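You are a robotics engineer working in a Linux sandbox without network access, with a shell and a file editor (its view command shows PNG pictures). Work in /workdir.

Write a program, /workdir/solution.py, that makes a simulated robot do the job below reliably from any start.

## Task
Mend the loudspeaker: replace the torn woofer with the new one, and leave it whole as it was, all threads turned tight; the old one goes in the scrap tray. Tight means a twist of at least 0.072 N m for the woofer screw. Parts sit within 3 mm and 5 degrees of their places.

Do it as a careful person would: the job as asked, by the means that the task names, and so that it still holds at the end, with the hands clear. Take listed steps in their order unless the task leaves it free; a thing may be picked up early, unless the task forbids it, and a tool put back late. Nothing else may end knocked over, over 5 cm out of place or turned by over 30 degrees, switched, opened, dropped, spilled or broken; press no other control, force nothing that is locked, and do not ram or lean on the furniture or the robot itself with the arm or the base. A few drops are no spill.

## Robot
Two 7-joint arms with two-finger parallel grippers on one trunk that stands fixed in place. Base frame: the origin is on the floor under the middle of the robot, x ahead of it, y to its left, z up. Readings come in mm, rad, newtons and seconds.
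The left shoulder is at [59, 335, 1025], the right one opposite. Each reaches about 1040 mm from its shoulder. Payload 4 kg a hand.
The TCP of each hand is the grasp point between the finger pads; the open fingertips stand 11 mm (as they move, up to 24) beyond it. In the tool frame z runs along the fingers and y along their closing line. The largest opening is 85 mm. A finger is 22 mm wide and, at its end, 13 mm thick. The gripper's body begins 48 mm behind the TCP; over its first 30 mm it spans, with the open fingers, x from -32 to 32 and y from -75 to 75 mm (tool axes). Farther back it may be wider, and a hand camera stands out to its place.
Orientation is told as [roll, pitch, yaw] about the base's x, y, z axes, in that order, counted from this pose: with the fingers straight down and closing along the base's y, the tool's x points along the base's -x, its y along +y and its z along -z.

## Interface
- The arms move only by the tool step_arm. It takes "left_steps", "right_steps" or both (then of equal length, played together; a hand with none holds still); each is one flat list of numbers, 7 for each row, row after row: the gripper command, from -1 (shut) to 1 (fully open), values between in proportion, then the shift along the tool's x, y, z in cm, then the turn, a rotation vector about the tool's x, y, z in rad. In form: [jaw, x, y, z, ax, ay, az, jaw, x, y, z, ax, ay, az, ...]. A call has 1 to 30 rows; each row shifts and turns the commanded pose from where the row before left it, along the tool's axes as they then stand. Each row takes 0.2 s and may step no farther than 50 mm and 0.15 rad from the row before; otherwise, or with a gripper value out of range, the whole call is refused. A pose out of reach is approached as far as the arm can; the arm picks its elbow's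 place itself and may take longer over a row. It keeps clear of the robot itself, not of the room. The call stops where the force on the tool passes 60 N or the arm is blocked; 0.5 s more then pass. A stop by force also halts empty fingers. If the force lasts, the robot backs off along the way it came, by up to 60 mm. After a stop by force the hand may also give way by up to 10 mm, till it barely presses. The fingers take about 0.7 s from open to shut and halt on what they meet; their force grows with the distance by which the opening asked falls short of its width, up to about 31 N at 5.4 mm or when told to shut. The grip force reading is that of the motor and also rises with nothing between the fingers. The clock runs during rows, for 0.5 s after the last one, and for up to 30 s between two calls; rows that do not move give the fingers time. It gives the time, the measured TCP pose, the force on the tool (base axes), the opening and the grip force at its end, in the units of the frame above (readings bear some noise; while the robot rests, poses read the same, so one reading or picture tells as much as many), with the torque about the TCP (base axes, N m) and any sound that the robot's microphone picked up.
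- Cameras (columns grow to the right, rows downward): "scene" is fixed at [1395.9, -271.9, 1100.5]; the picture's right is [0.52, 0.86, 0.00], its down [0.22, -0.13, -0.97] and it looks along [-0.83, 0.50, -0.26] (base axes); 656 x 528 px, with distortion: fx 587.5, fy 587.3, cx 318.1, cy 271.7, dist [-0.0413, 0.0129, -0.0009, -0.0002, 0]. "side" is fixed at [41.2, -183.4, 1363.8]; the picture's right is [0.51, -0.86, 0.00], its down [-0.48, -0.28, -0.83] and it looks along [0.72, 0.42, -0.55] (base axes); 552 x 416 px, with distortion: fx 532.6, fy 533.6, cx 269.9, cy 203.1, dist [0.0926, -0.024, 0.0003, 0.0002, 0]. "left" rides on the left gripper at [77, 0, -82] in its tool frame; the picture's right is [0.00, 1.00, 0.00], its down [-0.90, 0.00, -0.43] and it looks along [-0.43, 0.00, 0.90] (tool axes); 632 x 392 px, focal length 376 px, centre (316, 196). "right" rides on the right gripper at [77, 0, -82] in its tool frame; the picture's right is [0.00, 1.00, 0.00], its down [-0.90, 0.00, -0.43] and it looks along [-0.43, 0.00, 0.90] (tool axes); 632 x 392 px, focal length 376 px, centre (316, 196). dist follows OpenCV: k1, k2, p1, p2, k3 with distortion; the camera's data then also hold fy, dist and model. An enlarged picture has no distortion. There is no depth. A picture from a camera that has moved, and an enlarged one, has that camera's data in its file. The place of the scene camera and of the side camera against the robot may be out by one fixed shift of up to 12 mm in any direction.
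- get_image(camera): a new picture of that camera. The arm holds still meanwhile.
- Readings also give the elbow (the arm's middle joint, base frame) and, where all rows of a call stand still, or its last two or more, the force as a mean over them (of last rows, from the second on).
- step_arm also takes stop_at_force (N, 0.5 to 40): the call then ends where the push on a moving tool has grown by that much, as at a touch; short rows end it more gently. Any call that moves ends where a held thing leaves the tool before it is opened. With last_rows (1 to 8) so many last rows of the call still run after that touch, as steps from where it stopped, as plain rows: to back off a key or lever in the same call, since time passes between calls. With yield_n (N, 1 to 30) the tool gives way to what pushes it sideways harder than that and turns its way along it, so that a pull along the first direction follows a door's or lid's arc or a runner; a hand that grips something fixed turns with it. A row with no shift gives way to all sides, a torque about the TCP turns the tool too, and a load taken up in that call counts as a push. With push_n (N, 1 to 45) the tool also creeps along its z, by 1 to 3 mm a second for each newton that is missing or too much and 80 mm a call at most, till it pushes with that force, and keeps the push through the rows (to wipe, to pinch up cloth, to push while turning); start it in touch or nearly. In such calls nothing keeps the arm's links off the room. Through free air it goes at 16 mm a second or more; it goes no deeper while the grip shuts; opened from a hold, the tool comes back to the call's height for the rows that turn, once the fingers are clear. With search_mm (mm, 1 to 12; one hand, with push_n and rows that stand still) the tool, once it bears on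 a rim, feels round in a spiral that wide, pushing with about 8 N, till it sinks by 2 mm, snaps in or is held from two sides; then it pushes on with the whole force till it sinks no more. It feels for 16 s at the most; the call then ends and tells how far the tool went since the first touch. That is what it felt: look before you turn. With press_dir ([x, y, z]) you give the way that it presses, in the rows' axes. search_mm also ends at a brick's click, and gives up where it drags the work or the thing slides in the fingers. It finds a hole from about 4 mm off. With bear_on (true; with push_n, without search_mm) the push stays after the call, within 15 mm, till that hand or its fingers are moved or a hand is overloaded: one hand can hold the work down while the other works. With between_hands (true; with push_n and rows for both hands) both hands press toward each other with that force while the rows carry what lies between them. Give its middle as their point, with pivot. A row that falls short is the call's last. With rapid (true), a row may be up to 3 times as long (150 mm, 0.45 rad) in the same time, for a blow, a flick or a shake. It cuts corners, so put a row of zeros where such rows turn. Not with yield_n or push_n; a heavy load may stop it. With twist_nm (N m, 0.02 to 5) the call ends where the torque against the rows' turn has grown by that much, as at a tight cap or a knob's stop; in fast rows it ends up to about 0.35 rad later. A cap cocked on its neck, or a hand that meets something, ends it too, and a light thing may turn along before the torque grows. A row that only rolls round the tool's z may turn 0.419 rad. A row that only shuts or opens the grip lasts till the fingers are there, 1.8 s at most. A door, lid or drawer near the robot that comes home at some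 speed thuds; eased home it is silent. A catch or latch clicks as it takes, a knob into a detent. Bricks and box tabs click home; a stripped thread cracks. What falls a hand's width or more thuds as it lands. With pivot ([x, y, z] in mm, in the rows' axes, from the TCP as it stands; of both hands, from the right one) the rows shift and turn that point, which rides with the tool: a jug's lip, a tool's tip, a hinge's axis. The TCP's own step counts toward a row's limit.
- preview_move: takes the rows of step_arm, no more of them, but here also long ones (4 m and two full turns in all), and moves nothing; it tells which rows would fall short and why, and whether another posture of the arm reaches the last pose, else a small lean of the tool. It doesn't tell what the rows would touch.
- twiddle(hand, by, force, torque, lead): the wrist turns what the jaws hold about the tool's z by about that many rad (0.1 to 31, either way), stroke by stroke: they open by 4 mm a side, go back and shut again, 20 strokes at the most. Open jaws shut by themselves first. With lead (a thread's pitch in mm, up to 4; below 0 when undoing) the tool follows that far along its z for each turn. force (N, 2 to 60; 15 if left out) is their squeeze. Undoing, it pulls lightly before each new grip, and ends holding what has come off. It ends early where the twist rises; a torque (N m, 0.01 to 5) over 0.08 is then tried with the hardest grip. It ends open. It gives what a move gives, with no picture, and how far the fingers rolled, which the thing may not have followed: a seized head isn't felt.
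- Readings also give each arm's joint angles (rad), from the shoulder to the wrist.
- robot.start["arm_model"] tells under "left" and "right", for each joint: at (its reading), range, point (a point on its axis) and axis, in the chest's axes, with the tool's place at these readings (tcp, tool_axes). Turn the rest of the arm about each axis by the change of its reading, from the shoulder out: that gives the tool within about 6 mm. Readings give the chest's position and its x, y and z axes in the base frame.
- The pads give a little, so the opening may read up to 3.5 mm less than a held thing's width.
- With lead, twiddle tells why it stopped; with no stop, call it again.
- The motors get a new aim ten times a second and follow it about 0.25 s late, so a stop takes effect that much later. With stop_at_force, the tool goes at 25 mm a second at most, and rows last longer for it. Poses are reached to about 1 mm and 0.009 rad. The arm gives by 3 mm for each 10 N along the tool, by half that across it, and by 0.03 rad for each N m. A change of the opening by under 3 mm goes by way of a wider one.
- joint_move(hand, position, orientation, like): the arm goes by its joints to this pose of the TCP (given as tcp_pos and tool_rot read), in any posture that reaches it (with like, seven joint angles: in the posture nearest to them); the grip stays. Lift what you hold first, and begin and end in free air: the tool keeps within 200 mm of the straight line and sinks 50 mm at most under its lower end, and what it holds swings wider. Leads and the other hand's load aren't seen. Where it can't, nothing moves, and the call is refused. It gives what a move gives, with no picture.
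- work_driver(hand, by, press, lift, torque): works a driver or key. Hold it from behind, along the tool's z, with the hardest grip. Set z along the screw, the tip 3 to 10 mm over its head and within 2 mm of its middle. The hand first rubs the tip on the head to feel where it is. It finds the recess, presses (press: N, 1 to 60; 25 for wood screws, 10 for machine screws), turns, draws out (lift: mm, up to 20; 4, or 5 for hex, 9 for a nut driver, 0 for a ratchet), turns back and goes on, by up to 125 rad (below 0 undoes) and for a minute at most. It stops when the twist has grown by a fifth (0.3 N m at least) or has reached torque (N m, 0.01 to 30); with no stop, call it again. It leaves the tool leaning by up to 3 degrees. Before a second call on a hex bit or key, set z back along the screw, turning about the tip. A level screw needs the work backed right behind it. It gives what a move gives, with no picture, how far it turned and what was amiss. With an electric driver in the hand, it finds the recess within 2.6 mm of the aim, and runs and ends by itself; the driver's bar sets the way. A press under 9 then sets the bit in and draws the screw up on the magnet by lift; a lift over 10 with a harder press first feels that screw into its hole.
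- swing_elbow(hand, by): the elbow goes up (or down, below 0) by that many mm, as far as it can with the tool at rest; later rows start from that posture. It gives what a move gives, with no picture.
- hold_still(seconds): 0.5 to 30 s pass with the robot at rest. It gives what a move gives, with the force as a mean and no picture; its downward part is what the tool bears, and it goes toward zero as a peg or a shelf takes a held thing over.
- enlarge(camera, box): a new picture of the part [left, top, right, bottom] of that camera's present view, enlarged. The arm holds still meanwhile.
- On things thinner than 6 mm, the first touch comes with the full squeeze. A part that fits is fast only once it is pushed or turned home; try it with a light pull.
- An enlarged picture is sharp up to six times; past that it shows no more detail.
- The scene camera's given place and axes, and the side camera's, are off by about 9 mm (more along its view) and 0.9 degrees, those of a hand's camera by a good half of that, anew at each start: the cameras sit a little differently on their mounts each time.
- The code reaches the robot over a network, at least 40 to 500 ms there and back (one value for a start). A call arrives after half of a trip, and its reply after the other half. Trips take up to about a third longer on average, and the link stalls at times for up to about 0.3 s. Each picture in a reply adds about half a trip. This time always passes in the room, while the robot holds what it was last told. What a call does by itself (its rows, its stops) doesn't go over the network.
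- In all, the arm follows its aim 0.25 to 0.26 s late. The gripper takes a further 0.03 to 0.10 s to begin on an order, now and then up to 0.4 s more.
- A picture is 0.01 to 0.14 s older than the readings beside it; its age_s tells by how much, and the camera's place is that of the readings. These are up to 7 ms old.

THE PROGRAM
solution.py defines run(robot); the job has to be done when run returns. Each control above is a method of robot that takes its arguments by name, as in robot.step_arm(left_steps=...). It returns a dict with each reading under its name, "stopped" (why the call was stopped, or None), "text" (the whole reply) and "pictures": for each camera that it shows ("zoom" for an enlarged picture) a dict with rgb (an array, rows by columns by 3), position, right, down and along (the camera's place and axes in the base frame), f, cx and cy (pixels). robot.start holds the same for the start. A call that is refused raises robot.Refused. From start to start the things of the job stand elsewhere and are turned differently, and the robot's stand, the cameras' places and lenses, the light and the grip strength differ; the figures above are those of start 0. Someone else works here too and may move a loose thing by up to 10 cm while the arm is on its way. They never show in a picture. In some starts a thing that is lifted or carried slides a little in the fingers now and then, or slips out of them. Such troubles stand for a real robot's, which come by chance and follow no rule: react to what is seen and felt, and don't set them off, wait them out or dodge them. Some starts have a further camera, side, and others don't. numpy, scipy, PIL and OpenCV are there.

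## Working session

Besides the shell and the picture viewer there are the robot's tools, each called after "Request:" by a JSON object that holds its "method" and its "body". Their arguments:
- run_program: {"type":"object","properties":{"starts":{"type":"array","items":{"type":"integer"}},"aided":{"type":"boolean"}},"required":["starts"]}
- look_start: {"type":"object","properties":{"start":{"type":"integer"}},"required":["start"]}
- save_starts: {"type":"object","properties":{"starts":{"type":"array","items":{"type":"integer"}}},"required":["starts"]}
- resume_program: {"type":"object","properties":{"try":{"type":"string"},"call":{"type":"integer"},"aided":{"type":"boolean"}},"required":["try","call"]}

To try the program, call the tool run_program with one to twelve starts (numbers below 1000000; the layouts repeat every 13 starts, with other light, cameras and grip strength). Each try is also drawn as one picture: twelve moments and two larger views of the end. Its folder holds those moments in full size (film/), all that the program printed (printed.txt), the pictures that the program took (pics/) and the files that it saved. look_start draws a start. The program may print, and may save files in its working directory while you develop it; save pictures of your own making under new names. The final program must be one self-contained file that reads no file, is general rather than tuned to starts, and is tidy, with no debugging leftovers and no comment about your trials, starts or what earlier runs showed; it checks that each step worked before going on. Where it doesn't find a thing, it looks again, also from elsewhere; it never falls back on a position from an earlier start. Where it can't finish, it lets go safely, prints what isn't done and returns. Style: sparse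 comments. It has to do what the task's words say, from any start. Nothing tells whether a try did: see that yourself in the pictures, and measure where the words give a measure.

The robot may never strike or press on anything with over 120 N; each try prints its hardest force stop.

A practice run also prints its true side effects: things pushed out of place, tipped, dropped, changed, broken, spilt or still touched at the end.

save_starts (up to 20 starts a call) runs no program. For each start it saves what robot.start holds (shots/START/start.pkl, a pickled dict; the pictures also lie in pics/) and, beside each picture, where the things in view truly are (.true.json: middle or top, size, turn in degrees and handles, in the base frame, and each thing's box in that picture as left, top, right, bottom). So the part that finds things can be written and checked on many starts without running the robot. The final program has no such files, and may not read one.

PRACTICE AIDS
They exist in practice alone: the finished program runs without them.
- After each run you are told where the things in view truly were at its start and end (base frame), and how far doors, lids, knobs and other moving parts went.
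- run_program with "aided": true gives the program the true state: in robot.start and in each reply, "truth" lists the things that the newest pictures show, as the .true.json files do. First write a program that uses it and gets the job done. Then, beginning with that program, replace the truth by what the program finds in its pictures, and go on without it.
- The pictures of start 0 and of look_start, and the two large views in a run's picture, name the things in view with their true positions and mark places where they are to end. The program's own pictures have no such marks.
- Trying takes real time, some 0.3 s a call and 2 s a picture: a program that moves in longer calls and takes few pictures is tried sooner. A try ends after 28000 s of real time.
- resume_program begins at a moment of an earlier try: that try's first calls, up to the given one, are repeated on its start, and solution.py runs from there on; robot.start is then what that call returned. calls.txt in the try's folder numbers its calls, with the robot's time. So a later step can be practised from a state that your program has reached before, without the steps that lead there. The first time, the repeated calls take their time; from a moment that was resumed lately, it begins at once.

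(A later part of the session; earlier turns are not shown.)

Request:
{"method": "run_program", "body": {"starts": [0,1], "aided": true}}

```text
start 0: the program ran to its end; ended at 675 s after 422 calls; force stops 0; side effects: none; picture: runs/021_start0/film.png
truly, at the start (base frame, mm): spare loudspeaker middle [666.0, 184.0, 806.0], turned 2.0 degrees; new woofer middle [462.0, 99.0, 773.0], turned -99.0 degrees; woofer screw middle [630.0, 104.0, 867.0], turned 2.0 degrees; woofer screw middle [627.0, 182.0, 867.0], turned 2.0 degrees; woofer screw middle [708.0, 106.0, 867.0], turned 2.0 degrees; woofer screw middle [705.0, 184.0, 867.0], turned 2.0 degrees; torn woofer middle [667.0, 144.0, 853.0], turned 2.0 degrees; scrap tray top [885.0, 125.0, 744.0], turned 0.0 degrees; electric cross screwdriver middle [426.0, 289.0, 899.0], turned -8.0 degrees; cross screwdriver middle [509.0, 276.0, 841.0], turned -8.0 degrees; way bar (green end pushed in: it drives in; red: o middle [427.0, 293.0, 848.0], slid to -5.0 (shut -5.0, open 5.0); electric cross screwdriver shaft middle [426.0, 288.0, 795.0], turned to -0.0 degrees (shut 0.0, open 360.0); tool block middle [468.0, 282.0, 775.0], turned -8.0 degrees
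truly, at the end (base frame, mm): spare loudspeaker middle [661.0, 186.0, 806.0], turned -1.0 degrees; new woofer middle [661.0, 146.0, 853.0], turned -91.0 degrees; woofer screw middle [621.0, 107.0, 867.0], turned -1.0 degrees; woofer screw middle [622.0, 185.0, 867.0], turned 56.0 degrees; woofer screw middle [699.0, 107.0, 867.0], turned -135.0 degrees; woofer screw middle [700.0, 185.0, 867.0], turned 143.0 degrees; torn woofer middle [867.0, 128.0, 777.0], turned 4.0 degrees; scrap tray top [885.0, 125.0, 744.0], turned 0.0 degrees; cross screwdriver middle [509.0, 276.0, 841.0], turned -8.0 degrees; electric cross screwdriver middle [428.0, 290.0, 899.0], turned -8.0 degrees; way bar (green end pushed in: it drives in; red: o middle [428.0, 294.0, 848.0], slid to -5.0 (shut -5.0, open 5.0); tool block middle [468.0, 282.0, 775.0], turned -8.0 degrees; electric cross screwdriver shaft middle [426.0, 288.0, 795.0], turned to 6105.8 degrees (shut 0.0, open 360.0); screw stand middle [831.0, 318.0, 746.0], turned 5.0 degrees; leaflet middle [777.0, 476.0, 873.0], turned 5.0 degrees; scrap tray middle [885.0, 125.0, 755.0], turned 0.0 degrees
truly, parts that move: way bar (green end pushed in: it drives in; red: o slides from -5 (shut) to 5 (open) mm: -5 at the start, -5 to 5 on the way, -5 at the end; electric cross screwdriver shaft turns from 0 (shut) to 360 (open) degrees: -0 at the start, -0.5 to 15193.3 on the way, 6105.8 at the end
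done

start 1: the program ran to its end; ended at 338 s after 228 calls; force stops 0; side effects: none; picture: runs/021_start1/film.png
truly, at the start (base frame, mm): spare loudspeaker middle [634.0, 93.0, 806.0], turned 2.0 degrees; new woofer middle [437.0, -4.0, 773.0], turned 90.0 degrees; woofer screw middle [597.0, 13.0, 867.0], turned 2.0 degrees; woofer screw middle [595.0, 91.0, 867.0], turned 2.0 degrees; woofer screw middle [675.0, 15.0, 867.0], turned 2.0 degrees; woofer screw middle [673.0, 93.0, 867.0], turned 2.0 degrees; torn woofer middle [635.0, 53.0, 853.0], turned 2.0 degrees; scrap tray top [835.0, 25.0, 744.0], turned 0.0 degrees; cross screwdriver middle [445.0, 238.0, 841.0], turned 5.0 degrees; electric cross screwdriver middle [362.0, 232.0, 899.0], turned 5.0 degrees; way bar (green end pushed in: it drives in; red: o middle [361.0, 237.0, 848.0], slid to -5.0 (shut -5.0, open 5.0); electric cross screwdriver shaft middle [362.0, 231.0, 795.0], turned to -0.0 degrees (shut 0.0, open 360.0); tool block middle [404.0, 235.0, 775.0], turned 5.0 degrees; leaflet middle [816.0, 370.0, 873.0], turned -6.0 degrees
truly, at the end (base frame, mm): spare loudspeaker middle [634.0, 93.0, 806.0], turned 2.0 degrees; new woofer middle [437.0, -4.0, 773.0], turned 90.0 degrees; woofer screw middle [578.0, 138.0, 878.0], turned -82.0 degrees; woofer screw middle [575.0, 188.0, 878.0], turned 55.0 degrees; woofer screw middle [689.0, 140.0, 878.0], turned -108.0 degrees; woofer screw middle [686.0, 190.0, 878.0], turned 179.0 degrees; torn woofer middle [635.0, 54.0, 853.0], turned 2.0 degrees; scrap tray top [835.0, 25.0, 744.0], turned 0.0 degrees; electric cross screwdriver middle [362.0, 230.0, 899.0], turned 5.0 degrees; cross screwdriver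 middle [445.0, 238.0, 841.0], turned 5.0 degrees; way bar (green end pushed in: it drives in; red: o middle [361.0, 235.0, 848.0], slid to -5.0 (shut -5.0, open 5.0); electric cross screwdriver shaft middle [362.0, 231.0, 795.0], turned to 14716.2 degrees (shut 0.0, open 360.0); tool block middle [404.0, 235.0, 775.0], turned 5.0 degrees
truly, parts that move: way bar (green end pushed in: it drives in; red: o slides from -5 (shut) to 5 (open) mm: -5 at the start, -5 to -5 on the way, -5 at the end; electric cross screwdriver shaft turns from 0 (shut) to 360 (open) degrees: -0 at the start, -0 to 14716.2 on the way, 14716.2 at the end
not done: the woofer is nowhere to be seen
```

```bash
cd /workdir && cat > dev/lg.sh <<'E'
#!/bin/bash
# lg.sh run from to : compact log between call numbers
awk -v a=$2 -v b=$3 '/^  [0-9]+ /{n=$1} n>=a && n<=b' /workdir/runs/$1/log.txt | sed -E 's/  +/ /g; s/\[ /[/g; s/ \]/]/g; s/stop_at_force/saf/; s/\x27//g; s/ screws \[\(/ S (/' | cut -c1-${4:-190}
E
chmod +x dev/lg.sh; dev/lg.sh 021_start0 92 260
```

```text
 92 get_image park_screw/pick_screw/find_cabinet
# settle CABINET [667.32 143.56 870.] 1.9 sup 0.67
# cabinet [667.32 143.56 870.] 1.91 sup 0.67 err [-0.07 -0.46 0.] 2.0 S ([-38.6, -38.3, 2.0], 0), ([-39.0, 39.8, 2.0], 0), ([39.4, -38.9, 2.0], 0), ([39.0, 39.2, 2.0], 0)]
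 93 168 park_screw/pick_screw l 6 [626.2 179.7 911.5] F [-0.5 0.3 0.8] Tz 0.01 w 24.5 
 94 enlarge park_screw/pick_screw
 95 170 park_screw/pick_screw l 5 {saf: 3} [627.1 180.7 899.3] F [0.4 0.1 0.1] Tz -0.01 w 24.5 
 96 171 park_screw/pick_screw l 2 [626.7 180.7 897.1] F [0.1 -0.1 0.1] Tz -0.01 w 24.5 
# put miss [0.15 -0.46 0.42]
 97 172 park_screw/pick_screw l 4 [626.6 181. 897.2] F [-0.1 3. 0.6] Tz 0.02 w 9.3 
 98 174 park_screw/pick_screw l 5 {saf: 6} [626.4 181. 909.] F [-0.2 -0.5 -0.1] Tz -0.03 w 9.3 
 99 175 park_screw/pick_screw l 3 [626.2 181.3 933.1] F [-0.1 0.6 -0.2] Tz 0.0 w 9.3 
 100 enlarge park_screw/pick_screw
 101 178 park_screw l 11 [607.6 277.7 911.8] F [-0.1 0.4 -1.1] Tz 0.0 w 9.3 
 102 179 park_screw l 2 [607.7 278. 905.2] F [-0.4 0.5 0.] Tz 0.02 w 9.3 
 103 180 park_screw l 2 [607.6 278. 905.1] F [-0.6 -0.2 0.2] Tz -0.03 w 9.3 
 104 182 park_screw l 2 [607.6 276.6 905.4] F [0.5 -0.2 0.] Tz 0.01 w 9.3 
 105 182 park_screw l 2 [607.2 278. 905.2] F [0.3 0.1 -0.2] Tz 0.01 w 9.3 
# put miss [-0.25 0.74 0.]
 106 184 park_screw l 7 {saf: 1.5} [607.9 277.1 903.5] F [0.3 0.7 0.4] Tz 0.01 w 9.3 !! [TOUCH]
 107 186 park_screw/release_screw l 4 [607.9 277.1 903.5] F [-0.1 0.5 -0.2] Tz 0.01 w 23.5 
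 108 187 park_screw/release_screw l 4 [608.6 277.2 933.4] F [0.9 -0.7 0.] Tz -0.01 w 23.5 
 109 enlarge park_screw
 110 190 park_screw/pick_screw/find_cabinet l 11 [642.8 177.3 1028.6] F [-0.1 0. -0.6] Tz -0.01 w 23.5 
 111 get_image park_screw/pick_screw/find_cabinet
# settle CABINET [667.65 143.52 870.] 1.9 sup 0.71
# cabinet [667.65 143.52 870.] 1.87 sup 0.71 err [0.26 -0.51 0.] 2.0 S ([-38.9, -38.3, 2.0], 0), ([-55.2, 136.4, 8.0], 0), ([39.1, -38.8, 2.0], 0), ([38.6, 39.2, 2.0], 0)]
 112 192 park_screw/pick_screw l 6 [704.2 183.1 909.7] F [0.1 0.1 0.4] Tz -0.01 w 23.5 
 113 enlarge park_screw/pick_screw
 114 194 park_screw/pick_screw l 5 {saf: 3} [704.4 182.9 897.8] F [-0.2 0.7 0.3] Tz 0.0 w 23.5 
 115 195 park_screw/pick_screw l 2 [704.3 182.7 896.8] F [-1. -0.6 2.5] Tz -0.02 w 24.1 
 116 196 park_screw/pick_screw l 2 [704.8 183.2 896.9] F [-1.2 -1.2 2.7] Tz -0.01 w 24.1 
# put miss [-0.1 -0.41 0.22]
 117 198 park_screw/pick_screw l 4 [705.6 184.4 897.3] F [-0.5 0.2 2.8] Tz -0.01 w 9.3 
 118 200 park_screw/pick_screw l 5 {saf: 6} [705. 185. 908.8] F [0. 0.5 -0.6] Tz 0.02 w 9.3 
 119 201 park_screw/pick_screw l 3 [705.3 184.7 933.2] F [-1.2 -1.2 0.3] Tz -0.04 w 9.3 
 120 enlarge park_screw/pick_screw
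 121 203 park_screw l 6 [717.4 281.9 910.6] F [-1.1 0. -0.4] Tz -0.01 w 9.3 
 122 204 park_screw l 2 [717. 281.2 904.5] F [0.1 -0.9 0.2] Tz 0.0 w 9.3 
 123 205 park_screw l 2 [718.6 281.4 905.8] F [0.4 0.6 -0.5] Tz 0.01 w 9.3 
# put miss [-0.01 -0.13 0.5]
 124 207 park_screw l 7 {saf: 1.5} [719.5 281.3 903.6] F [0. 0.6 -0.2] Tz -0.03 w 9.3 !! [TOUCH]
 125 209 park_screw/release_screw l 4 [719.5 281.3 903.6] F [0.4 0.6 -0.8] Tz -0.01 w 23.3 
 126 210 park_screw/release_screw l 4 [719.1 281.4 933.1] F [0.1 0.9 -0.7] Tz -0.02 w 23.3 
 127 enlarge park_screw
 128 213 park_screw/pick_screw/find_cabinet l 7 [645.1 178. 1029.3] F [-0.1 -0.3 0.] Tz 0.01 w 23.3 
 129 get_image park_screw/pick_screw/find_cabinet
# settle CABINET [667.17 143.46 870.] 2.0 sup 0.65
# cabinet [667.17 143.46 870.] 1.98 sup 0.65 err [-0.22 -0.56 0.] 2.0 S ([-38.5, -38.2, 2.0], 0), ([-54.5, 136.5, 8.0], 0), ([39.5, -38.8, 2.0], 0), ([56.5, 135.7, 8.0], 0)]
 130 215 park_screw/pick_screw l 7 [705.3 105.9 911.7] F [-0.5 0.2 0.6] Tz 0.02 w 23.3 
 131 enlarge park_screw/pick_screw
 132 217 park_screw/pick_screw l 5 {saf: 3} [706.2 106.6 898.7] F [0. 0.4 -0.1] Tz 0.0 w 23.3 
 133 218 park_screw/pick_screw l 2 [706.8 106. 897.1] F [0.3 -0.2 1.1] Tz -0.01 w 23.3 
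# put miss [-0.13 0.29 0.43]
 134 220 park_screw/pick_screw l 4 [707.1 106.4 897.4] F [0.9 1. 1.6] Tz 0.0 w 8.8 
 135 221 park_screw/pick_screw l 5 {saf: 6} [706.9 106.4 909.3] F [0.5 0.3 0.] Tz -0.03 w 8.8 
 136 222 park_screw/pick_screw l 3 [705.9 106.7 932.5] F [0.7 0.7 0.] Tz 0.01 w 8.8 
 137 enlarge park_screw/pick_screw
 138 225 park_screw l 7 [718.5 229.9 912.1] F [-0.1 0.4 -0.1] Tz -0.03 w 8.8 
 139 226 park_screw l 2 [719.9 230.6 906.] F [-0.8 -0.8 -0.6] Tz -0.01 w 8.8 
 140 227 park_screw l 2 [718.9 231.3 906.] F [-0.4 -0.3 1.] Tz -0.02 w 8.8 
# put miss [-0.06 -0. 0.6]
 141 228 park_screw l 7 {saf: 1.5} [718.9 231.4 903.2] F [0. -0.4 0.7] Tz 0.01 w 8.8 !! [TOUCH]
 142 230 park_screw/release_screw l 4 [718.9 231.4 903.2] F [-0.2 0.3 -0.1] Tz -0.02 w 23.2 
 143 232 park_screw/release_screw l 4 [718.5 231. 933.6] F [-0.2 -0.5 0.7] Tz -0.02 w 24.3 
 144 enlarge park_screw
 145 234 park_screw/pick_screw/find_cabinet l 6 [641.6 176.5 1030.5] F [0.9 0.6 0.9] Tz 0.05 w 23.4 
 146 get_image park_screw/pick_screw/find_cabinet
# settle CABINET [667.33 143.91 870.] 1.9 sup 0.71
# cabinet [667.33 143.91 870.] 1.92 sup 0.71 err [-0.07 -0.11 0.] 2.0 S ([-38.6, -38.6, 2.0], 0), ([-54.8, 136.0, 8.0], 0), ([54.6, 85.3, 8.0], 0), ([56.2, 135.3, 8.0], 0)]
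 147 236 park_screw/pick_screw l 7 [627.2 104.3 909.7] F [1. -0.7 0.2] Tz 0.01 w 23.4 
 148 enlarge park_screw/pick_screw
 149 238 park_screw/pick_screw l 5 {saf: 3} [629.2 103.9 897.8] F [0. -0.5 0.3] Tz 0.02 w 23.4 
 150 239 park_screw/pick_screw l 2 [629.6 103.8 897.] F [-0.9 0.4 1.9] Tz 0.02 w 23.8 
# put miss [0.43 0.23 0.32]
 151 241 park_screw/pick_screw l 4 [629.6 103.7 897.3] F [-0.8 0.1 3.9] Tz 0.01 w 8.8 
 152 242 park_screw/pick_screw l 5 {saf: 6} [629.7 103.9 908.4] F [0.2 -0.2 0.3] Tz 0.02 w 8.8 
 153 244 park_screw/pick_screw l 3 [630.3 104.7 933.7] F [-0.1 0.8 -0.1] Tz 0.01 w 8.8 
 154 enlarge park_screw/pick_screw
 155 247 park_screw l 12 [610.1 227.7 911.7] F [-1.3 0.2 -0.3] Tz 0.02 w 8.8 
 156 248 park_screw l 2 [609.3 228.2 904.7] F [0.1 -0.5 -0.2] Tz 0.01 w 8.8 
# put miss [-0.19 0.28 -0.6]
 157 249 park_screw l 7 {saf: 1.5} [609.6 227.9 903.4] F [0.5 0. 1.4] Tz 0.01 w 8.8 !! [TOUCH]
 158 251 park_screw/release_screw l 4 [609.6 227.9 903.4] F [0.2 -0.2 -0.4] Tz 0.0 w 23.5 
 159 252 park_screw/release_screw l 4 [608.5 227.5 933.5] F [-0.2 0.3 0.] Tz 0.01 w 23.5 
 160 enlarge park_screw
 161 256 scrap_old_woofer/find_tray/scan l 15 [605.3 12.5 1059.2] F [0.9 0.3 -0.1] Tz -0.02 w 23.5 
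 162 get_image scrap_old_woofer/find_tray/scan
# search TRAY [883.53 123.49 770.] 0.1 sup 0.60
 163 262 scrap_old_woofer/find_cabinet l 25 [610.8 197.8 1021.7] F [-0.2 0.8 0.3] Tz 0.0 w 23.5 
 164 get_image scrap_old_woofer/find_cabinet
# settle CABINET [667.45 143.59 870.] 2.0 sup 0.66
# cabinet [667.45 143.59 870.] 1.98 sup 0.66 err [0.06 -0.43 0.] 2.0 S ([-54.5, 86.3, 8.0], 0), ([-54.8, 136.4, 8.0], 0), ([54.5, 85.6, 8.0], 0), ([56.3, 135.6, 8.0], 0)]
 165 265 scrap_old_woofer/lift_woofer l 8 [657.9 147. 924.2] F [-0.3 -0.4 -0.2] Tz 0.0 w 33.6 
 166 get_image scrap_old_woofer/lift_woofer
# settle WOOFER [667.65 143.88 871.] 4.0 sup 0.43
# search WOOFER [667.66 143.88 871.] 4.0 sup 0.42
 167 267 scrap_old_woofer/lift_woofer l 6 [657.1 146.8 987.7] F [0. -0.6 -0.5] Tz 0.02 w 33.6 
 168 get_image scrap_old_woofer/lift_woofer
# settle WOOFER [667.59 143.49 871.] 4.0 sup 0.50
 169 269 scrap_old_woofer/lift_woofer l 6 [658.7 145.9 914.5] F [0.2 -0.3 0.] Tz -0.03 w 33.6 
 170 271 scrap_old_woofer/lift_woofer l 6 {saf: 4} [659.5 145.9 893.7] F [0.1 0.8 0.5] Tz -0.01 w 33.6 
 171 272 scrap_old_woofer/lift_woofer l 2 [658.4 146.3 892.8] F [-0.5 0.1 -0.6] Tz -0.02 w 33.6 
 172 273 scrap_old_woofer/lift_woofer l 2 [658.5 146.3 892.9] F [0.4 0.1 0.3] Tz -0.04 w 33.6 
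 173 274 scrap_old_woofer/lift_woofer l 2 [657.7 146.7 892.7] F [0.2 -0.7 0.7] Tz 0.01 w 33.6 
# put miss [-0.1 0.15 0.24]
 174 276 scrap_old_woofer/lift_woofer l 4 [657.5 146.9 892.7] F [-0.8 0.4 0.2] Tz 0.01 w 19.5 
 175 278 scrap_old_woofer/lift_woofer l 5 {saf: 14} [658. 146.9 904.3] F [0. 0. -4.2] Tz 0.02 w 19.5 
 176 279 scrap_old_woofer/lift_woofer l 6 [657.7 147. 954.4] F [0. 0.1 -3.4] Tz 0.02 w 19.5 
 177 282 scrap_old_woofer/carry l 10 [855.2 131.5 977.1] F [-1.4 0.3 -3.9] Tz 0.04 w 19.5 
 178 284 scrap_old_woofer l 5 [856.1 131.2 887.1] F [-0.4 -0.5 -4.2] Tz -0.04 w 19.5 
 179 get_image scrap_old_woofer
# free WOOFER [866.34 128.55 864.76] sup 0.65
# woofer [-1.01 -0.05 24.23] moved [-0.32 -0.27 0.07] tilt [-0.32 0.06] err [0.34 -0.45 -0.24] 0 yaw 4.4 4.0
# settle TRAY [884.71 124.52 770.] 0.1 sup 0.47
 180 287 scrap_old_woofer l 14 {saf: 4} [857. 131.6 825.4] F [-0.4 -0.9 -3.9] Tz 0.02 w 19.5 
 181 290 scrap_old_woofer l 8 {saf: 3} [857. 130.4 816.8] F [-0.1 -0.4 -1.4] Tz -0.03 w 19.5 !! [TOUCH]
 182 291 scrap_old_woofer/release_woofer l 4 [856.9 130.4 816.7] F [0.1 -0.3 -0.1] Tz 0.02 w 34.0 
 183 293 scrap_old_woofer/release_woofer l 4 [857.3 130.3 861.4] F [-0.7 0.1 0.4] Tz 0.0 w 34.0 
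 184 get_image scrap_old_woofer
# settle CONE [867.7 127.31 795.] 366.1 sup 0.68
 185 296 fit_new_woofer/find_cabinet l 12 [610.7 199. 1021.4] F [-0.1 -0.9 0.4] Tz -0.01 w 34.0 
 186 get_image fit_new_woofer/find_cabinet
# settle OPEN_CABINET [667.44 144.08 870.] 2.0 sup 0.72
# cabinet [667.44 144.08 870.] 2.03 sup 0.72 err [0.04 0.06 0.] 2.0 S ([-54.4, 85.9, 8.0], 0), ([-54.7, 135.9, 8.0], 0), ([54.6, 85.0, 8.0], 0), ([56.4, 135.0, 8.0], 0)]
 187 303 fit_new_woofer/scan l 29 [376. -13.2 1134.3] F [0.2 0.2 0.2] Tz 0.04 w 34.0 
 188 get_image fit_new_woofer/scan
# search WOOFER [461.79 98.3 791.] 80.7 sup 1.00
 189 310 fit_new_woofer/lift_woofer l 30 [459.3 101.9 847.3] F [0.5 0.2 0.2] Tz -0.01 w 34.0 
 190 311 fit_new_woofer/lift_woofer l 1 [459.3 101.9 847.3] F [0.8 0.4 0.1] Tz -0.01 w 34.0 
 191 get_image fit_new_woofer/lift_woofer
# settle WOOFER [462.23 98.82 791.] 80.7 sup 0.78
 192 312 fit_new_woofer/lift_woofer l 2 [457.2 102. 836.6] F [-0.4 0.2 -0.9] Tz 0.01 w 34.0 
 193 314 fit_new_woofer/lift_woofer l 6 {saf: 4} [456. 101.7 817.1] F [-0.4 -0.3 -0.8] Tz 0.01 w 34.0 
 194 315 fit_new_woofer/lift_woofer l 2 [456. 101.7 814.8] F [0.1 -0.1 0.6] Tz -0.01 w 34.0 
 195 316 fit_new_woofer/lift_woofer l 2 [457. 100.9 815.1] F [-0.9 1.8 0.2] Tz 0.0 w 34.0 
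 196 317 fit_new_woofer/lift_woofer l 2 [456.3 101.4 815.] F [0. 0.4 -0.5] Tz 0.0 w 34.0 
# put miss [-0.94 -0.17 0.75]
 197 319 fit_new_woofer/lift_woofer l 4 [456.5 101.6 814.9] F [1. 0.8 -0.1] Tz 0.0 w 19.5 
 198 320 fit_new_woofer/lift_woofer l 5 {saf: 14} [456.3 101.3 826.1] F [-0.6 0.2 -3.8] Tz 0.01 w 19.5 
 199 322 fit_new_woofer/lift_woofer l 6 [456.3 101.4 875.6] F [-0.7 -0.4 -4.1] Tz -0.02 w 19.5 
 200 326 fit_new_woofer/carry l 15 [660.3 146.3 978.6] F [-0.6 1.2 -4.2] Tz 0.03 w 19.5 
 201 get_image fit_new_woofer
# free WOOFER [666.64 143.88 953.93] sup 0.69
# woofer [-0.3 -0.01 25.] moved [-0.26 0.32 0.27] tilt [-0.17 0.] err [-0.36 -0.12 -1.07] 0 yaw 92.0 -88.0
# settle BOX [667.5 142.85 870.] 1.9 sup 0.42
 202 327 fit_new_woofer l 3 [661.5 145.3 951.] F [0.5 0.2 -4.1] Tz 0.01 w 19.5 
# put miss [-0. -0.67 -0.21]
 203 331 fit_new_woofer l 13 {saf: 3} [661. 145.8 906.5] F [0.1 0. -3.4] Tz 0.0 w 19.5 
 204 get_image fit_new_woofer
# free WOOFER [667.06 143.94 882.45] sup 0.62
# woofer [-0.19 -0.05 24.94] moved [0.11 -0.04 -0.05] tilt [-0.17 -0.17] err [0.06 -0.06 -0.56] 0 yaw 91.9 -88.0
 205 332 fit_new_woofer/feed l 2 [661. 145.9 900.2] F [-0.7 -0.2 -4.] Tz -0.01 w 19.5 
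 206 333 fit_new_woofer/feed l 2 [661. 146. 901.1] F [-0.4 0. -3.5] Tz 0.02 w 19.5 
 207 334 fit_new_woofer/feed l 2 [661. 146. 899.3] F [0.5 0.4 -3.7] Tz 0.0 w 19.5 
 208 335 fit_new_woofer/feed l 2 [661.4 145.9 900.1] F [0.1 0.3 -5.] Tz 0.0 w 19.5 
# put miss [-0.04 -0.04 -0.04]
 209 337 fit_new_woofer/feed l 6 {saf: 3} [661.8 146.2 895.1] F [-0.2 0. -1.6] Tz -0.03 w 19.5 
# feed True [0.38 0.26 -0.04]
 210 339 fit_new_woofer/release_woofer l 4 [661.5 146.4 894.1] F [-0.4 0.4 -0.5] Tz 0.02 w 34.0 
 211 340 fit_new_woofer/release_woofer l 4 [661.8 146.4 939.6] F [0.3 0.5 -0.5] Tz 0.01 w 34.0 
 212 342 fit_new_woofer/find_cabinet l 6 [609.4 197.4 1021.4] F [0.5 -0.1 -0.2] Tz 0.0 w 34.0 
 213 get_image fit_new_woofer/find_cabinet
# settle CABINET [667.33 143.85 870.] 2.1 sup 0.63
# cabinet [667.33 143.85 870.] 2.07 sup 0.63 err [-0.07 -0.17 0.] 2.0 S ([-54.3, 86.2, 8.0], 0), ([-54.4, 136.2, 8.0], 0), ([54.8, 85.2, 8.0], 0), ([56.6, 135.2, 8.0], 0)]
# settle CONE [667.38 144.08 871.] 0.1 sup 1.00
 214 348 insert_screw/pick_screw/find_cabinet l 23 [643.4 177.9 1031.2] F [-0.2 -0.6 0.6] Tz -0.01 w 23.9 
 215 get_image insert_screw/pick_screw/find_cabinet
# settle CABINET [667.51 144.05 870.] 2.0 sup 0.64
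# cabinet [667.51 144.05 870.] 1.95 sup 0.64 err [0.11 0.03 0.] 2.0 S ([-54.6, 85.9, 8.0], 0), ([-54.9, 135.9, 8.0], 0), ([54.4, 85.1, 8.0], 0), ([56.1, 135.1, 8.0], 0)]
 216 350 insert_screw/pick_screw l 10 [609.4 226.8 916.5] F [0.3 0.8 0.1] Tz -0.01 w 23.9 
 217 enlarge insert_screw/pick_screw
 218 352 insert_screw/pick_screw l 5 {saf: 3} [608.3 227.5 903.9] F [0. -0.1 -0.5] Tz 0.02 w 23.9 
 219 353 insert_screw/pick_screw l 2 [608.8 227.3 901.9] F [-0.3 0.9 -1.2] Tz 0.01 w 23.9 
 220 354 insert_screw/pick_screw l 2 [609.5 228.3 902.2] F [0.1 -0.1 0.4] Tz 0.0 w 23.9 
 221 355 insert_screw/pick_screw l 2 [609.4 228.1 903.] F [0.5 -0.2 -0.4] Tz -0.03 w 23.9 
# put miss [0.03 0.35 0.32]
 222 357 insert_screw/pick_screw l 4 [609.4 228.1 903.] F [-0.5 1.1 0.7] Tz -0.01 w 9.0 
 223 359 insert_screw/pick_screw l 5 {saf: 6} [609.2 228. 915.6] F [0.9 0.4 -0.7] Tz 0.02 w 9.0 
 224 360 insert_screw/pick_screw l 3 [609.3 228. 933.7] F [0.5 -0.5 -0.4] Tz -0.02 w 9.0 
 225 enlarge insert_screw/pick_screw
 226 363 insert_screw l 12 [629.4 103.1 913.7] F [-0.5 0.2 -0.5] Tz 0.03 w 9.0 
 227 enlarge insert_screw
 228 364 insert_screw/feed l 2 [629.2 103.4 906.1] F [0.4 0.1 -0.2] Tz -0.02 w 9.0 
 229 366 insert_screw/feed l 2 [629.3 103.4 906.4] F [0.6 0.3 0.] Tz 0.02 w 9.0 
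# put miss [-0.26 -0.25 0.4]
 230 368 insert_screw/feed l 10 {saf: 1.5} [630.5 104.4 900.1] F [-0.6 0. -0.1] Tz 0.03 w 9.0 !! [TOUCH]
 231 369 insert_screw/feed l 2 [630.5 104.1 903.] F [-0.2 -0.3 0.6] Tz 0.01 w 9.0 
 232 370 insert_screw/feed l 2 [629.7 103.4 901.5] F [-0.3 0.3 0.8] Tz 0.0 w 9.0 
 233 371 insert_screw/feed l 2 [631.1 104.2 901.7] F [-0.5 0.4 -1.] Tz 0.02 w 9.0 
 234 372 insert_screw/feed l 2 [630.3 103. 901.9] F [0.1 -0.3 0.5] Tz 0.03 w 9.0 
 235 373 insert_screw/feed l 2 [630.3 103.7 902.6] F [0.1 0.5 0.1] Tz 0.04 w 9.0 
# put miss [-0.31 0.18 0.5]
 236 375 insert_screw/feed l 7 {saf: 1.5} [630.4 103.7 897.4] F [1.5 0.4 0.6] Tz -0.01 w 9.0 !! [TOUCH]
# feed True [0.59 0.18 0.4]
 237 376 insert_screw/release_screw l 4 [631.2 104.1 897.5] F [0.6 -0.5 0.] Tz 0.02 w 23.7 
 238 378 insert_screw/release_screw l 4 [629.6 103.6 926.6] F [-0.5 -0.2 0.8] Tz -0.01 w 23.7 
 239 enlarge insert_screw
 240 380 insert_screw/pick_screw/find_cabinet l 6 [645.1 177.6 1030.8] F [0.2 0.3 -0.4] Tz 0.0 w 23.7 
 241 get_image insert_screw/pick_screw/find_cabinet
# settle CABINET [667.45 143.52 870.] 2.0 sup 0.64
# cabinet [667.45 143.52 870.] 2.03 sup 0.64 err [0.06 -0.5 0.] 2.0 S ([-38.8, -38.2, 2.0], 0), ([-53.7, 135.5, 8.0], 0), ([54.6, 85.6, 8.0], 0), ([56.4, 135.6, 8.0], 0)]
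 242 382 insert_screw/pick_screw l 7 [719.3 231. 918.2] F [0.7 -0.6 0.] Tz -0.01 w 23.7 
 243 enlarge insert_screw/pick_screw
 244 384 insert_screw/pick_screw l 5 {saf: 3} [719.1 231.7 905.] F [0.6 0.2 -0.9] Tz -0.02 w 23.7 
 245 385 insert_screw/pick_screw l 2 [718.7 231.5 902.8] F [0.2 1.2 0.8] Tz 0.0 w 23.7 
# put miss [-0.18 0.18 0.12]
 246 387 insert_screw/pick_screw l 4 [718.7 231.5 902.7] F [-0.3 0.2 0.5] Tz 0.02 w 8.9 
 247 388 insert_screw/pick_screw l 5 {saf: 6} [718.4 232. 914.4] F [-0.4 0.3 -0.7] Tz 0.02 w 8.9 
 248 390 insert_screw/pick_screw l 3 [718.6 231.7 932.5] F [0.8 0.4 0.1] Tz -0.01 w 8.9 
 249 enlarge insert_screw/pick_screw
 250 392 insert_screw l 7 [705.2 105.9 911.2] F [0.6 0.1 0.6] Tz 0.01 w 8.9 
 251 enlarge insert_screw
 252 393 insert_screw/feed l 2 [707.7 105.8 906.6] F [0. -0.3 0.3] Tz 0.02 w 8.9 
 253 394 insert_screw/feed l 2 [707.8 106.7 906.] F [-0.5 -0.1 -0.6] Tz -0.01 w 8.9 
 254 395 insert_screw/feed l 2 [707.5 105.7 906.1] F [-0.3 0.2 0.3] Tz -0.04 w 8.9 
 255 396 insert_screw/feed l 2 [707.5 105.9 905.5] F [-0.1 -0.3 0.8] Tz -0.02 w 8.9 
# put miss [0.07 -0.03 -0.2]
 256 399 insert_screw/feed l 10 {saf: 1.5} [707.5 105.7 897.4] F [0.3 0.4 -0.3] Tz 0.02 w 8.9 !! [TOUCH]
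# feed True [0.06 -0.17 0.7]
 257 400 insert_screw/release_screw l 4 [707.5 105.7 897.3] F [0.1 0.2 1.2] Tz -0.01 w 23.6 
 258 402 insert_screw/release_screw l 4 [707.7 105.5 927.1] F [0.5 -0.7 0.5] Tz 0.0 w 23.6 
 259 enlarge insert_screw
 260 404 insert_screw/pick_screw/find_cabinet l 6 [643.6 179.3 1030.4] F [0.8 0.7 0.4] Tz 0.05 w 23.6 
```

```bash
cd /workdir && dev/lg.sh 021_start1 185 228
```

```text
 185 272 park_screw/release_screw l 4 [688.7 139.5 903.6] F [-0.2 -0.5 -0.3] Tz 0.01 w 23.9 
 186 273 park_screw/release_screw l 4 [687.3 138.3 934.] F [0. 0.1 0.2] Tz 0.0 w 23.9 
 187 enlarge park_screw
 188 275 park_screw/pick_screw/find_cabinet l 6 [610.8 90.5 1030.3] F [-1.1 0.6 0.7] Tz 0.01 w 23.9 
 189 get_image park_screw/pick_screw/find_cabinet
# settle CABINET [634.77 53.18 870.07] 1.6 sup 0.67
# cabinet [634.77 53.18 870.07] 1.58 sup 0.67 err [-0.63 0.15 0.07] 2.0 S ([-38.9, -39.1, 1.9], 0), ([-56.0, 136.4, 7.9], 0), ([56.6, 85.3, 7.9], 0), ([55.0, 135.4, 7.9], 0)]
 190 277 park_screw/pick_screw l 7 [597.4 14. 912.3] F [-0.4 -0.2 -0.4] Tz -0.01 w 23.9 
 191 enlarge park_screw/pick_screw
 192 279 park_screw/pick_screw l 5 {saf: 3} [596.7 13.2 899.6] F [0.2 0.4 -0.5] Tz -0.03 w 23.9 
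 193 280 park_screw/pick_screw l 2 [596.5 12.9 897.] F [1. -0.4 1.5] Tz 0.01 w 23.9 
# put miss [0.1 -0.17 0.26]
 194 282 park_screw/pick_screw l 4 [596.3 13. 897.4] F [0. 0.7 2.5] Tz -0.01 w 9.1 
 195 283 park_screw/pick_screw l 5 {saf: 6} [595.8 13.3 908.6] F [-0.2 0.6 -0.1] Tz -0.01 w 9.1 
 196 284 park_screw/pick_screw l 3 [595.3 13.1 931.8] F [-0.2 0.3 -0.4] Tz 0.0 w 9.1 
 197 enlarge park_screw/pick_screw
 198 288 park_screw l 12 [577.5 135.7 910.1] F [0.9 0.7 0.4] Tz -0.01 w 9.1 
 199 288 park_screw l 2 [577.7 135.4 904.6] F [0.3 0.3 0.6] Tz 0.0 w 9.1 
 200 289 park_screw l 2 [576.9 137.1 905.7] F [0.1 0.9 -0.3] Tz 0.01 w 9.1 
# put miss [-0.25 -0.22 0.3]
 201 291 park_screw l 7 {saf: 1.5} [577.4 138.3 903.5] F [0. -0.3 -0.5] Tz 0.03 w 9.1 !! [TOUCH]
 202 293 park_screw/release_screw l 4 [577.4 138.2 903.5] F [0. 0. -0.6] Tz 0.03 w 23.7 
 203 294 park_screw/release_screw l 4 [578.1 139.2 935.7] F [-0.4 -0.3 0.1] Tz -0.04 w 23.7 
 204 enlarge park_screw
 205 297 scrap_old_woofer/find_tray/scan l 13 [604.9 10.9 1059.4] F [-0.3 -0.3 0.4] Tz 0.0 w 23.7 
 206 get_image scrap_old_woofer/find_tray/scan
# search TRAY [834.16 24.5 770.07] -0.1 sup 0.68
 207 303 scrap_old_woofer/find_cabinet l 24 [578.5 116.4 1020.9] F [0.1 -0.7 -0.4] Tz -0.02 w 23.7 
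 208 get_image scrap_old_woofer/find_cabinet
# settle CABINET [634.82 53.49 870.07] 1.6 sup 0.76
# cabinet [634.82 53.49 870.07] 1.56 sup 0.76 err [-0.58 0.47 0.07] 2.0 S ([-54.5, 86.0, 7.9], 0), ([-56.1, 136.1, 7.9], 0), ([56.5, 85.0, 7.9], 0), ([54.9, 135.1, 7.9], 0)]
 209 306 scrap_old_woofer/lift_woofer l 8 [627. 59.6 925.5] F [0.2 -0.4 0.] Tz 0.02 w 33.8 
 210 get_image scrap_old_woofer/lift_woofer
# settle WOOFER [635.36 54.35 871.07] 1.7 sup 0.36
# search WOOFER [635.33 54.33 871.07] 1.7 sup 0.36
 211 308 scrap_old_woofer/lift_woofer l 6 [626.7 57.6 987.5] F [0.4 0.9 0.7] Tz -0.02 w 33.8 
 212 get_image scrap_old_woofer/lift_woofer
# settle WOOFER [635.09 53.35 871.07] 3.3 sup 0.38
# search WOOFER [635.12 53.37 871.07] 3.3 sup 0.38
 213 314 scrap_old_woofer/lift_woofer/scan l 25 [557.7 54.2 1139.] F [0. -0.2 -0.5] Tz -0.03 w 33.8 
 214 get_image scrap_old_woofer/lift_woofer/scan
# search WOOFER [634.72 54.01 871.07] 1.5 sup 0.62
 215 316 scrap_old_woofer/lift_woofer/scan l 6 [659.3 19.2 1099.4] F [-0.7 0.1 0.3] Tz -0.01 w 33.8 
 216 get_image scrap_old_woofer/lift_woofer/scan
# search WOOFER [973.49 -122.25 871.07] 0.1 sup 0.43
 217 319 scrap_old_woofer/lift_woofer/scan l 9 [603.7 235.1 1148.] F [0.4 0.1 0.2] Tz 0.0 w 33.8 
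 218 get_image scrap_old_woofer/lift_woofer/scan
# search WOOFER [635.59 54.53 871.07] 1.5 sup 0.52
 219 323 scrap_old_woofer/lift_woofer/scan l 13 [495.2 -130.5 1122.8] F [1. 0.1 -0.2] Tz 0.02 w 33.8 
 220 get_image scrap_old_woofer/lift_woofer/scan
# search WOOFER [634.53 53.59 871.07] 1.7 sup 0.59
 221 325 scrap_old_woofer/lift_woofer/scan l 7 [393.2 -17.9 1150.6] F [-0.3 -0.4 -0.7] Tz 0.03 w 33.8 
 222 get_image scrap_old_woofer/lift_woofer/scan
# search WOOFER [408.65 6.13 871.07] -0.4 sup 0.33
 223 328 scrap_old_woofer/lift_woofer/scan l 10 [441.9 229.7 1144.1] F [-0.7 -0.2 -0.6] Tz -0.02 w 33.8 
 224 get_image scrap_old_woofer/lift_woofer/scan
# search WOOFER [420.89 44.12 871.07] -0.3 sup 0.32
 225 333 scrap_old_woofer/lift_woofer/scan l 14 [281.3 -163.5 1144.9] F [0.2 -0.7 0.3] Tz -0.01 w 33.8 
 226 get_image scrap_old_woofer/lift_woofer/scan
# search WOOFER [385.56 -32.99 871.07] -0.3 sup 0.29
 227 338 scrap_old_woofer/lift_woofer/scan l 19 [460.1 428.2 1150.] F [-0.6 0.4 -0.2] Tz -0.01 w 33.8 
 228 get_image scrap_old_woofer/lift_woofer/scan
# search WOOFER [612.1 441.43 871.07] 42.7 sup 0.18
PRINT not done: the woofer is nowhere to be seen
```

```bash
cd /workdir && dev/lg.sh 021_start0 261 430 | grep -v -E "get_image|enlarge|settle|free|feed l 2|seat_bit l 2|pick_screw l|release_screw"
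```

```text
# cabinet [667.71 143.74 870.] 1.99 sup 0.63 err [0.31 -0.29 0.] 2.0 S ([-39.1, -38.4, 2.0], 0), ([-54.0, 135.2, 8.0], 0), ([39.0, -39.1, 2.0], 0), ([57.0, 135.4, 8.0], 0)]
# put miss [-0.09 -0.45 -0.68]
 271 417 insert_screw l 6 [703.9 183.4 912.2] F [-0.5 -0.4 -0.2] Tz 0.0 w 9.0 
# put miss [0.01 0.2 0.]
 274 420 insert_screw/feed l 10 {saf: 1.5} [705.3 184.1 899.4] F [-0.9 -0.6 -0.5] Tz -0.02 w 9.0 !! [TOUCH]
# put miss [0.02 0.01 -0.3]
 277 424 insert_screw/feed l 7 {saf: 1.5} [705.3 184.1 901.1] F [-0.7 -0.1 0.3] Tz 0.01 w 9.0 !! [TOUCH]
# put miss [-0.53 0.06 -0.2]
 283 431 insert_screw/feed l 8 {saf: 1.5} [703.8 184.7 897.5] F [-0.6 0.8 0.5] Tz 0.02 w 8.8 !! [TOUCH]
# put miss [-0.2 0.17 0.19]
 289 437 insert_screw/feed l 5 {saf: 1.5} [703.4 184.1 897.4] F [0.9 0.4 1.4] Tz 0.01 w 8.8 !! [TOUCH]
# put miss [-0.25 0.1 0.31]
 294 443 insert_screw/feed l 5 {saf: 1.5} [704.1 182.9 899.1] F [-0.3 0.2 0.5] Tz 0.0 w 8.8 !! [TOUCH]
# put miss [-0.27 0.31 -0.01]
 300 450 insert_screw/feed l 7 {saf: 1.5} [706. 184.1 900.9] F [-2.7 0.6 0.1] Tz -0.03 w 8.8 !! [TOUCH]
# put miss [-0.17 -0.36 0.3]
 303 454 insert_screw/feed l 8 {saf: 1.5} [703.1 182.4 903.1] F [-0.5 0.2 0.6] Tz 0.02 w 8.8 !! [TOUCH]
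# put miss [-0.1 -0.2 -0.2]
 308 460 insert_screw/feed l 10 {saf: 1.5} [705.2 186.4 899.] F [0.5 -1. 0.6] Tz 0.01 w 8.8 !! [TOUCH]
# put miss [-0.27 -0.15 -0.79]
 312 465 insert_screw/feed l 6 {saf: 1.5} [704.9 182.6 899.] F [0.4 2.2 -0.7] Tz -0.01 w 8.8 !! [TOUCH]
# put miss [0.1 -0.3 0.19]
 315 469 insert_screw/feed l 6 {saf: 1.5} [703.4 183.9 897.3] F [-0.8 1.4 0.4] Tz 0.01 w 8.8 !! [TOUCH]
# feed True [-1.3 0.1 1.2]
 319 474 insert_screw/pick_screw/find_cabinet l 6 [642.6 179. 1030.6] F [-0.1 0.2 0.4] Tz 0.01 w 23.8 
# cabinet [667.74 144.12 870.] 2.18 sup 0.62 err [-0.65 0.1 0.] 2.0 S ([-39.2, -38.7, 2.0], 0), ([-53.6, 136.0, 8.0], 0), ([38.8, -38.6, 2.0], 0), ([39.8, 39.4, 2.0], 0)]
# put miss [0.26 -0.39 0.62]
 330 489 insert_screw l 11 [625.7 181.7 913.] F [0.1 -0.2 0.7] Tz -0.02 w 8.9 
# put miss [-0.3 -0.04 0.]
 333 492 insert_screw/feed l 10 {saf: 1.5} [626.6 181.7 897.3] F [-0.1 0.2 0.2] Tz 0.01 w 8.9 !! [TOUCH]
# feed True [0.13 0.35 1.1]
 337 502 take_driver l 30 [425.3 288.4 992.8] F [-1. 0.4 0.6] Tz 0.03 w 71.0 
 339 504 take_driver l 2 [427.6 284.8 988.7] F [0.2 -0.6 0.] Tz 0.04 w 71.0 
 340 506 take_driver l 8 {saf: 5} [427.8 284.4 955.] F [-0.1 -0.9 -0.4] Tz 0.01 w 71.0 
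 341 507 take_driver l 2 [427. 283.2 953.4] F [-0.5 0.4 0.] Tz -0.01 w 71.0 
# put miss [0.04 -0.44 0.82]
 342 509 take_driver l 5 [427.1 283.6 953.5] F [0.5 -0.2 0.8] Tz 0.02 w 42.3 
 343 511 take_driver l 9 [426.6 283.9 1046.4] F [-0.1 0.4 -4.] Tz -0.01 w 42.3 
# driver [82.93 -4.06 189.99] [-0.4 0.02 -0.92] err [-0.17 -0.28 0.17]
 345 516 take_driver l 18 [340.5 -2. 1088.4] F [0. -0.5 -2.7] Tz -0.02 w 42.3 
# dock [426.24 286.55 810.] -7.561386036994996
# driver [83.21 -3.9 190.21] [-0.4 0.02 -0.92] err [-0.02 -0.33 -0.34]
 347 520 set_way l 16 [340.7 0.5 1087.2] F [0.6 0.5 -3.2] Tz -0.04 w 42.3 
# driver [83. -3.9 190.05] [-0.4 0.02 -0.92] err [0.38 -0.3 -0.36]
 349 524 set_way r 16 [391.7 -141. 981.5] F [0.5 -0.4 0.1] Tz -0.01 w 0.0 
 350 526 set_way r 7 [361.4 -59.2 980.1] F [0. 0.2 0.4] Tz 0.03 w 0.0 
 351 527 set_way r 2 [361.5 -59.5 980.] F [-0.2 0.1 -0.3] Tz -0.01 w 0.0 
# put miss [-1.11 -0.79 -0.57]
 352 530 set_way r 13 {saf: 7} [356. -43.5 979.8] F [-0.7 -0.4 0.4] Tz 0.01 w 0.0 !! [heard: click]
 353 535 set_way r 19 [300.5 -430.2 1150.1] F [0.4 -0.2 0.7] Tz 0.01 w 0.0 
# driver [82.94 -3.76 190.06] [-0.4 0.02 -0.92] err [0.43 -0.75 0.17]
 355 538 tighten/seat_bit/find_cabinet l 11 [621.3 22.6 1122.4] F [0.3 0.1 -4.] Tz 0.0 w 42.3 
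# cabinet [667.45 143.31 870.] 2.02 sup 0.50 err [-0.95 -0.71 0.] 2.0 S ([-38.8, -38.0, 2.0], 0), ([-38.1, 40.1, 2.0], 0), ([39.2, -37.7, 2.0], 0), ([40.0, 40.3, 2.0], 0)]
# driver [82.92 -3.66 190.05] [-0.4 0.02 -0.92] err [0.25 -0.5 0.03]
 357 540 tighten/seat_bit l 7 [627.5 179.7 1099.2] F [0.7 -0.4 -3.] Tz -0.03 w 42.3 
# put miss [0.13 0.32 0.01]
 359 544 tighten/seat_bit l 7 {push_n: 3} [628. 180.6 1085.] F [0. 0.1 1.1] Tz 0.0 w 42.3 
# tip [0.76 0.57 7.61]
 360 546 tighten l 8 {push_n: 12} [627.6 180.8 1083.4] F [-1.1 1.4 7.9] Tz 0.06 w 42.0 
# tip [0.76 0.9 6.01]
 361 551 tighten l 30 {push_n: 10, twist_nm: 0.13} [628. 180.1 1079.] F [0.4 0.3 -0.8] Tz 0.05 w 42.0 !! [TWIST stopped in row 25 ]
# tip [2.22 0.4 1.62]
 362 553 tighten l 9 {push_n: 4, twist_nm: 0.11} [627.6 179.9 1078.9] F [0.1 -0.8 -2.] Tz 0.14 w 42.0 !! [TWIST stopped in row 5 (]
# tip [2.07 0.34 1.52]
 363 555 tighten l 4 [628. 179.6 1109.2] F [-0.5 -0.2 -2.9] Tz 0.0 w 42.0 
 364 557 tighten/seat_bit/find_cabinet l 7 [620.4 20.8 1122.2] F [-0.2 0.1 -3.2] Tz 0.0 w 42.0 
# cabinet [666.85 144.04 870.] 1.66 sup 0.50 err [-0.55 -0.98 0.] 2.0 S ([-39.0, -37.9, 2.0], 0), ([-38.7, 40.1, -3.0], 0), ([39.1, -38.2, 2.0], 0), ([39.3, 39.8, 2.0], 0)]
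# driver [84.21 -2.62 189.42] [-0.41 0.01 -0.91] err [0.25 -0.52 -0.07]
 366 559 tighten/seat_bit l 7 [704.1 106. 1098.5] F [-0.2 -0.4 -1.9] Tz -0.01 w 42.0 
# put miss [0.03 0.36 -0.41]
 369 563 tighten/seat_bit l 7 {push_n: 3} [707.6 105.9 1083.9] F [-0.9 0.4 2.1] Tz -0.03 w 42.0 
# tip [0.55 0.68 6.59]
 370 565 tighten l 8 {push_n: 12} [706.9 105.8 1082.5] F [-0.3 0.8 8.5] Tz 0.01 w 42.0 
# tip [0.66 0.79 5.19]
 371 570 tighten l 30 {push_n: 10, twist_nm: 0.13} [707.3 105.9 1079.4] F [0.1 0.3 -1.5] Tz 0.04 w 42.0 !! [TWIST stopped in row 21 ]
# tip [0.72 0.76 2.09]
 372 572 tighten l 9 {push_n: 4, twist_nm: 0.11} [707.1 106. 1079.3] F [0.1 -0.1 -1.3] Tz 0.17 w 42.0 !! [TWIST stopped in row 5 (]
# tip [0.43 0.44 1.99]
 373 573 tighten l 4 [707. 106.1 1109.6] F [0.4 -0.1 -3.1] Tz 0.0 w 42.0 
 374 575 tighten/seat_bit/find_cabinet l 7 [616.7 22.5 1122.1] F [-1.1 0.5 -3.5] Tz -0.01 w 42.0 
# cabinet [664.14 143.39 870.] 0.74 sup 0.50 err [-0.56 -0.62 0.] 1.0 S ([-38.6, -37.9, 2.0], 0), ([-38.6, 40.1, -3.0], 0), ([39.4, -37.9, -3.0], 0), ([39.4, 40.1, 2.0], 0)]
# driver [84.47 -2.39 189.3] [-0.41 0.01 -0.91] err [0.09 0.04 -0.33]
 376 578 tighten/seat_bit l 8 [703.9 183.4 1098.2] F [0.7 -0.3 -3.5] Tz -0.04 w 42.0 
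# put miss [0.82 -0.26 -0.2]
 381 584 tighten/seat_bit l 7 {push_n: 3} [701.8 182.6 1084.1] F [0.3 0.4 2.] Tz 0.0 w 42.0 
# tip [0.3 0.42 6.8]
 382 586 tighten l 8 {push_n: 12} [701.6 182.7 1082.5] F [-1.2 1.1 7.5] Tz 0.03 w 42.0 
# tip [0.49 0.66 5.2]
 383 591 tighten l 30 {push_n: 10, twist_nm: 0.13} [701.9 182.9 1079.3] F [-0.2 -0.7 -2.2] Tz 0.05 w 42.0 !! [TWIST stopped in row 22 ]
# tip [0.85 0.75 2.]
 384 593 tighten l 9 {push_n: 4, twist_nm: 0.11} [701.8 183.4 1079.2] F [0. -1. -0.9] Tz 0.17 w 42.0 !! [TWIST stopped in row 5 (]
# tip [0.97 0.41 1.9]
 385 594 tighten l 4 [702. 183.5 1109.] F [-0.6 -0.9 -3.] Tz 0.0 w 42.0 
 386 597 tighten/seat_bit/find_cabinet l 8 [616.9 23.4 1121.1] F [0.3 0.1 -3.5] Tz 0.0 w 42.0 
# cabinet [664.04 143.33 870.] 0.67 sup 0.50 err [-0.66 -0.68 0.] 1.0 S ([-38.5, -37.9, 2.0], 0), ([-38.6, 40.1, -3.0], 0), ([39.5, -37.8, -3.0], 0), ([39.4, 40.2, -3.0], 0)]
# driver [84.74 -2.18 189.19] [-0.41 0.01 -0.91] err [-0.22 -0.76 -0.59]
 388 599 tighten/seat_bit l 6 [624.5 103.9 1097.5] F [-0.3 -0.2 -2.7] Tz -0.02 w 42.0 
# put miss [0.33 0.14 0.58]
 393 605 tighten/seat_bit l 7 {push_n: 3} [625.4 103.5 1084.9] F [0.6 0.4 2.2] Tz 0.0 w 42.0 
# tip [0.4 0.21 7.58]
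 394 607 tighten l 8 {push_n: 12} [624.8 103.8 1083.3] F [-0.3 1.3 7.] Tz 0.02 w 42.0 
# tip [0.62 0.67 5.99]
 395 613 tighten l 30 {push_n: 10, twist_nm: 0.13} [625.5 103.5 1079.3] F [-0.5 -0.5 -0.4] Tz 0.04 w 42.0 !! [TWIST stopped in row 24 ]
# tip [0.9 0.6 1.99]
 396 615 tighten l 9 {push_n: 4, twist_nm: 0.11} [625.2 103.5 1079.2] F [0.8 -0.2 -1.6] Tz 0.17 w 42.0 !! [TWIST stopped in row 5 (]
# tip [1.09 0.37 1.89]
 397 616 tighten l 4 [625.7 103.9 1109.1] F [0.6 0.1 -3.8] Tz -0.02 w 42.0 
 398 620 l 18 [340.3 -1. 1086.] F [0.4 1.1 -3.] Tz -0.01 w 42.0 
# driver [85.46 -1.82 189.11] [-0.41 0.01 -0.91] err [-0.27 -0.04 -0.87]
 400 626 set_way l 22 [340.2 0.4 1088.] F [0.3 0. -3.6] Tz 0.01 w 42.0 
# driver [85.22 -1.88 188.9] [-0.41 0.01 -0.91] err [-0.37 0.04 -0.36]
 402 630 set_way r 16 [391. -140.5 981.6] F [0.1 -0.5 -0.6] Tz 0.0 w 0.0 
 403 632 set_way r 7 [361.6 -60. 979.6] F [0.5 -0.2 -0.1] Tz 0.01 w 0.0 
# put miss [0.17 -0.42 -1.99]
 404 635 set_way r 13 {saf: 7} [355.7 -43.5 980.2] F [1.1 -0.5 0.7] Tz 0.01 w 0.0 !! [heard: click]
 405 639 set_way r 19 [299.6 -430.9 1151.1] F [0.1 0.1 0.2] Tz -0.01 w 0.0 
# driver [85.19 -1.83 188.92] [-0.41 0.01 -0.91] err [-0.44 -0.1 -0.28]
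 407 645 stow_driver l 22 [340. -0.1 1086.3] F [0.7 0. -3.6] Tz -0.02 w 42.0 
 408 649 stow_driver l 17 [447.1 162.5 1058.] F [0.2 0. -2.6] Tz -0.04 w 42.0 
# driver [85.29 -1.79 188.98] [-0.41 0.01 -0.91] err [0.17 0.1 -0.43]
# search BLOCK_HOLE [425.84 287.27 810.] 8.8 sup 0.75
 411 651 stow_driver l 5 [425.4 287.2 1053.6] F [0.5 0.1 -3.2] Tz 0.0 w 42.0 
 412 652 stow_driver/feed l 4 [426.8 286.5 1021.6] F [-0.7 -0.1 -2.8] Tz 0.04 w 42.0 
# put miss [0.41 -0.16 -0.44]
# feed True [0.81 0.34 -1.44]
 416 662 stow_driver l 11 {saf: 4} [426.3 288.1 956.1] F [0.4 0.9 -3.2] Tz 0.0 w 42.0 
 417 664 stow_driver l 5 {saf: 3} [425.5 287.3 953.2] F [-0.4 -0.4 -2.7] Tz -0.01 w 42.0 !! [TOUCH]
 418 666 stow_driver l 4 [425.6 287.3 953.2] F [0.5 0.5 -0.2] Tz -0.01 w 68.3 
 419 667 stow_driver l 5 [424.9 288.5 1012.7] F [-0.3 0.5 0.5] Tz 0.01 w 68.8 
 420 673 find_cabinet l 28 [643.2 175.8 1028.8] F [0.2 -0.2 0.2] Tz -0.02 w 68.7 
# cabinet [661.02 145.69 870.] -0.60 sup 0.64 err [0.72 -0.32 0.] -1.0 S ([-39.6, -39.1, -3.0], 0), ([-39.4, 38.9, -3.0], 0), ([38.4, -38.3, -3.0], 0), ([38.6, 39.7, -3.0], 0)]
 422 675 l 5 [640.5 175.7 1090.2] F [-0.5 0.2 0.6] Tz -0.01 w 69.0 
PRINT done
```

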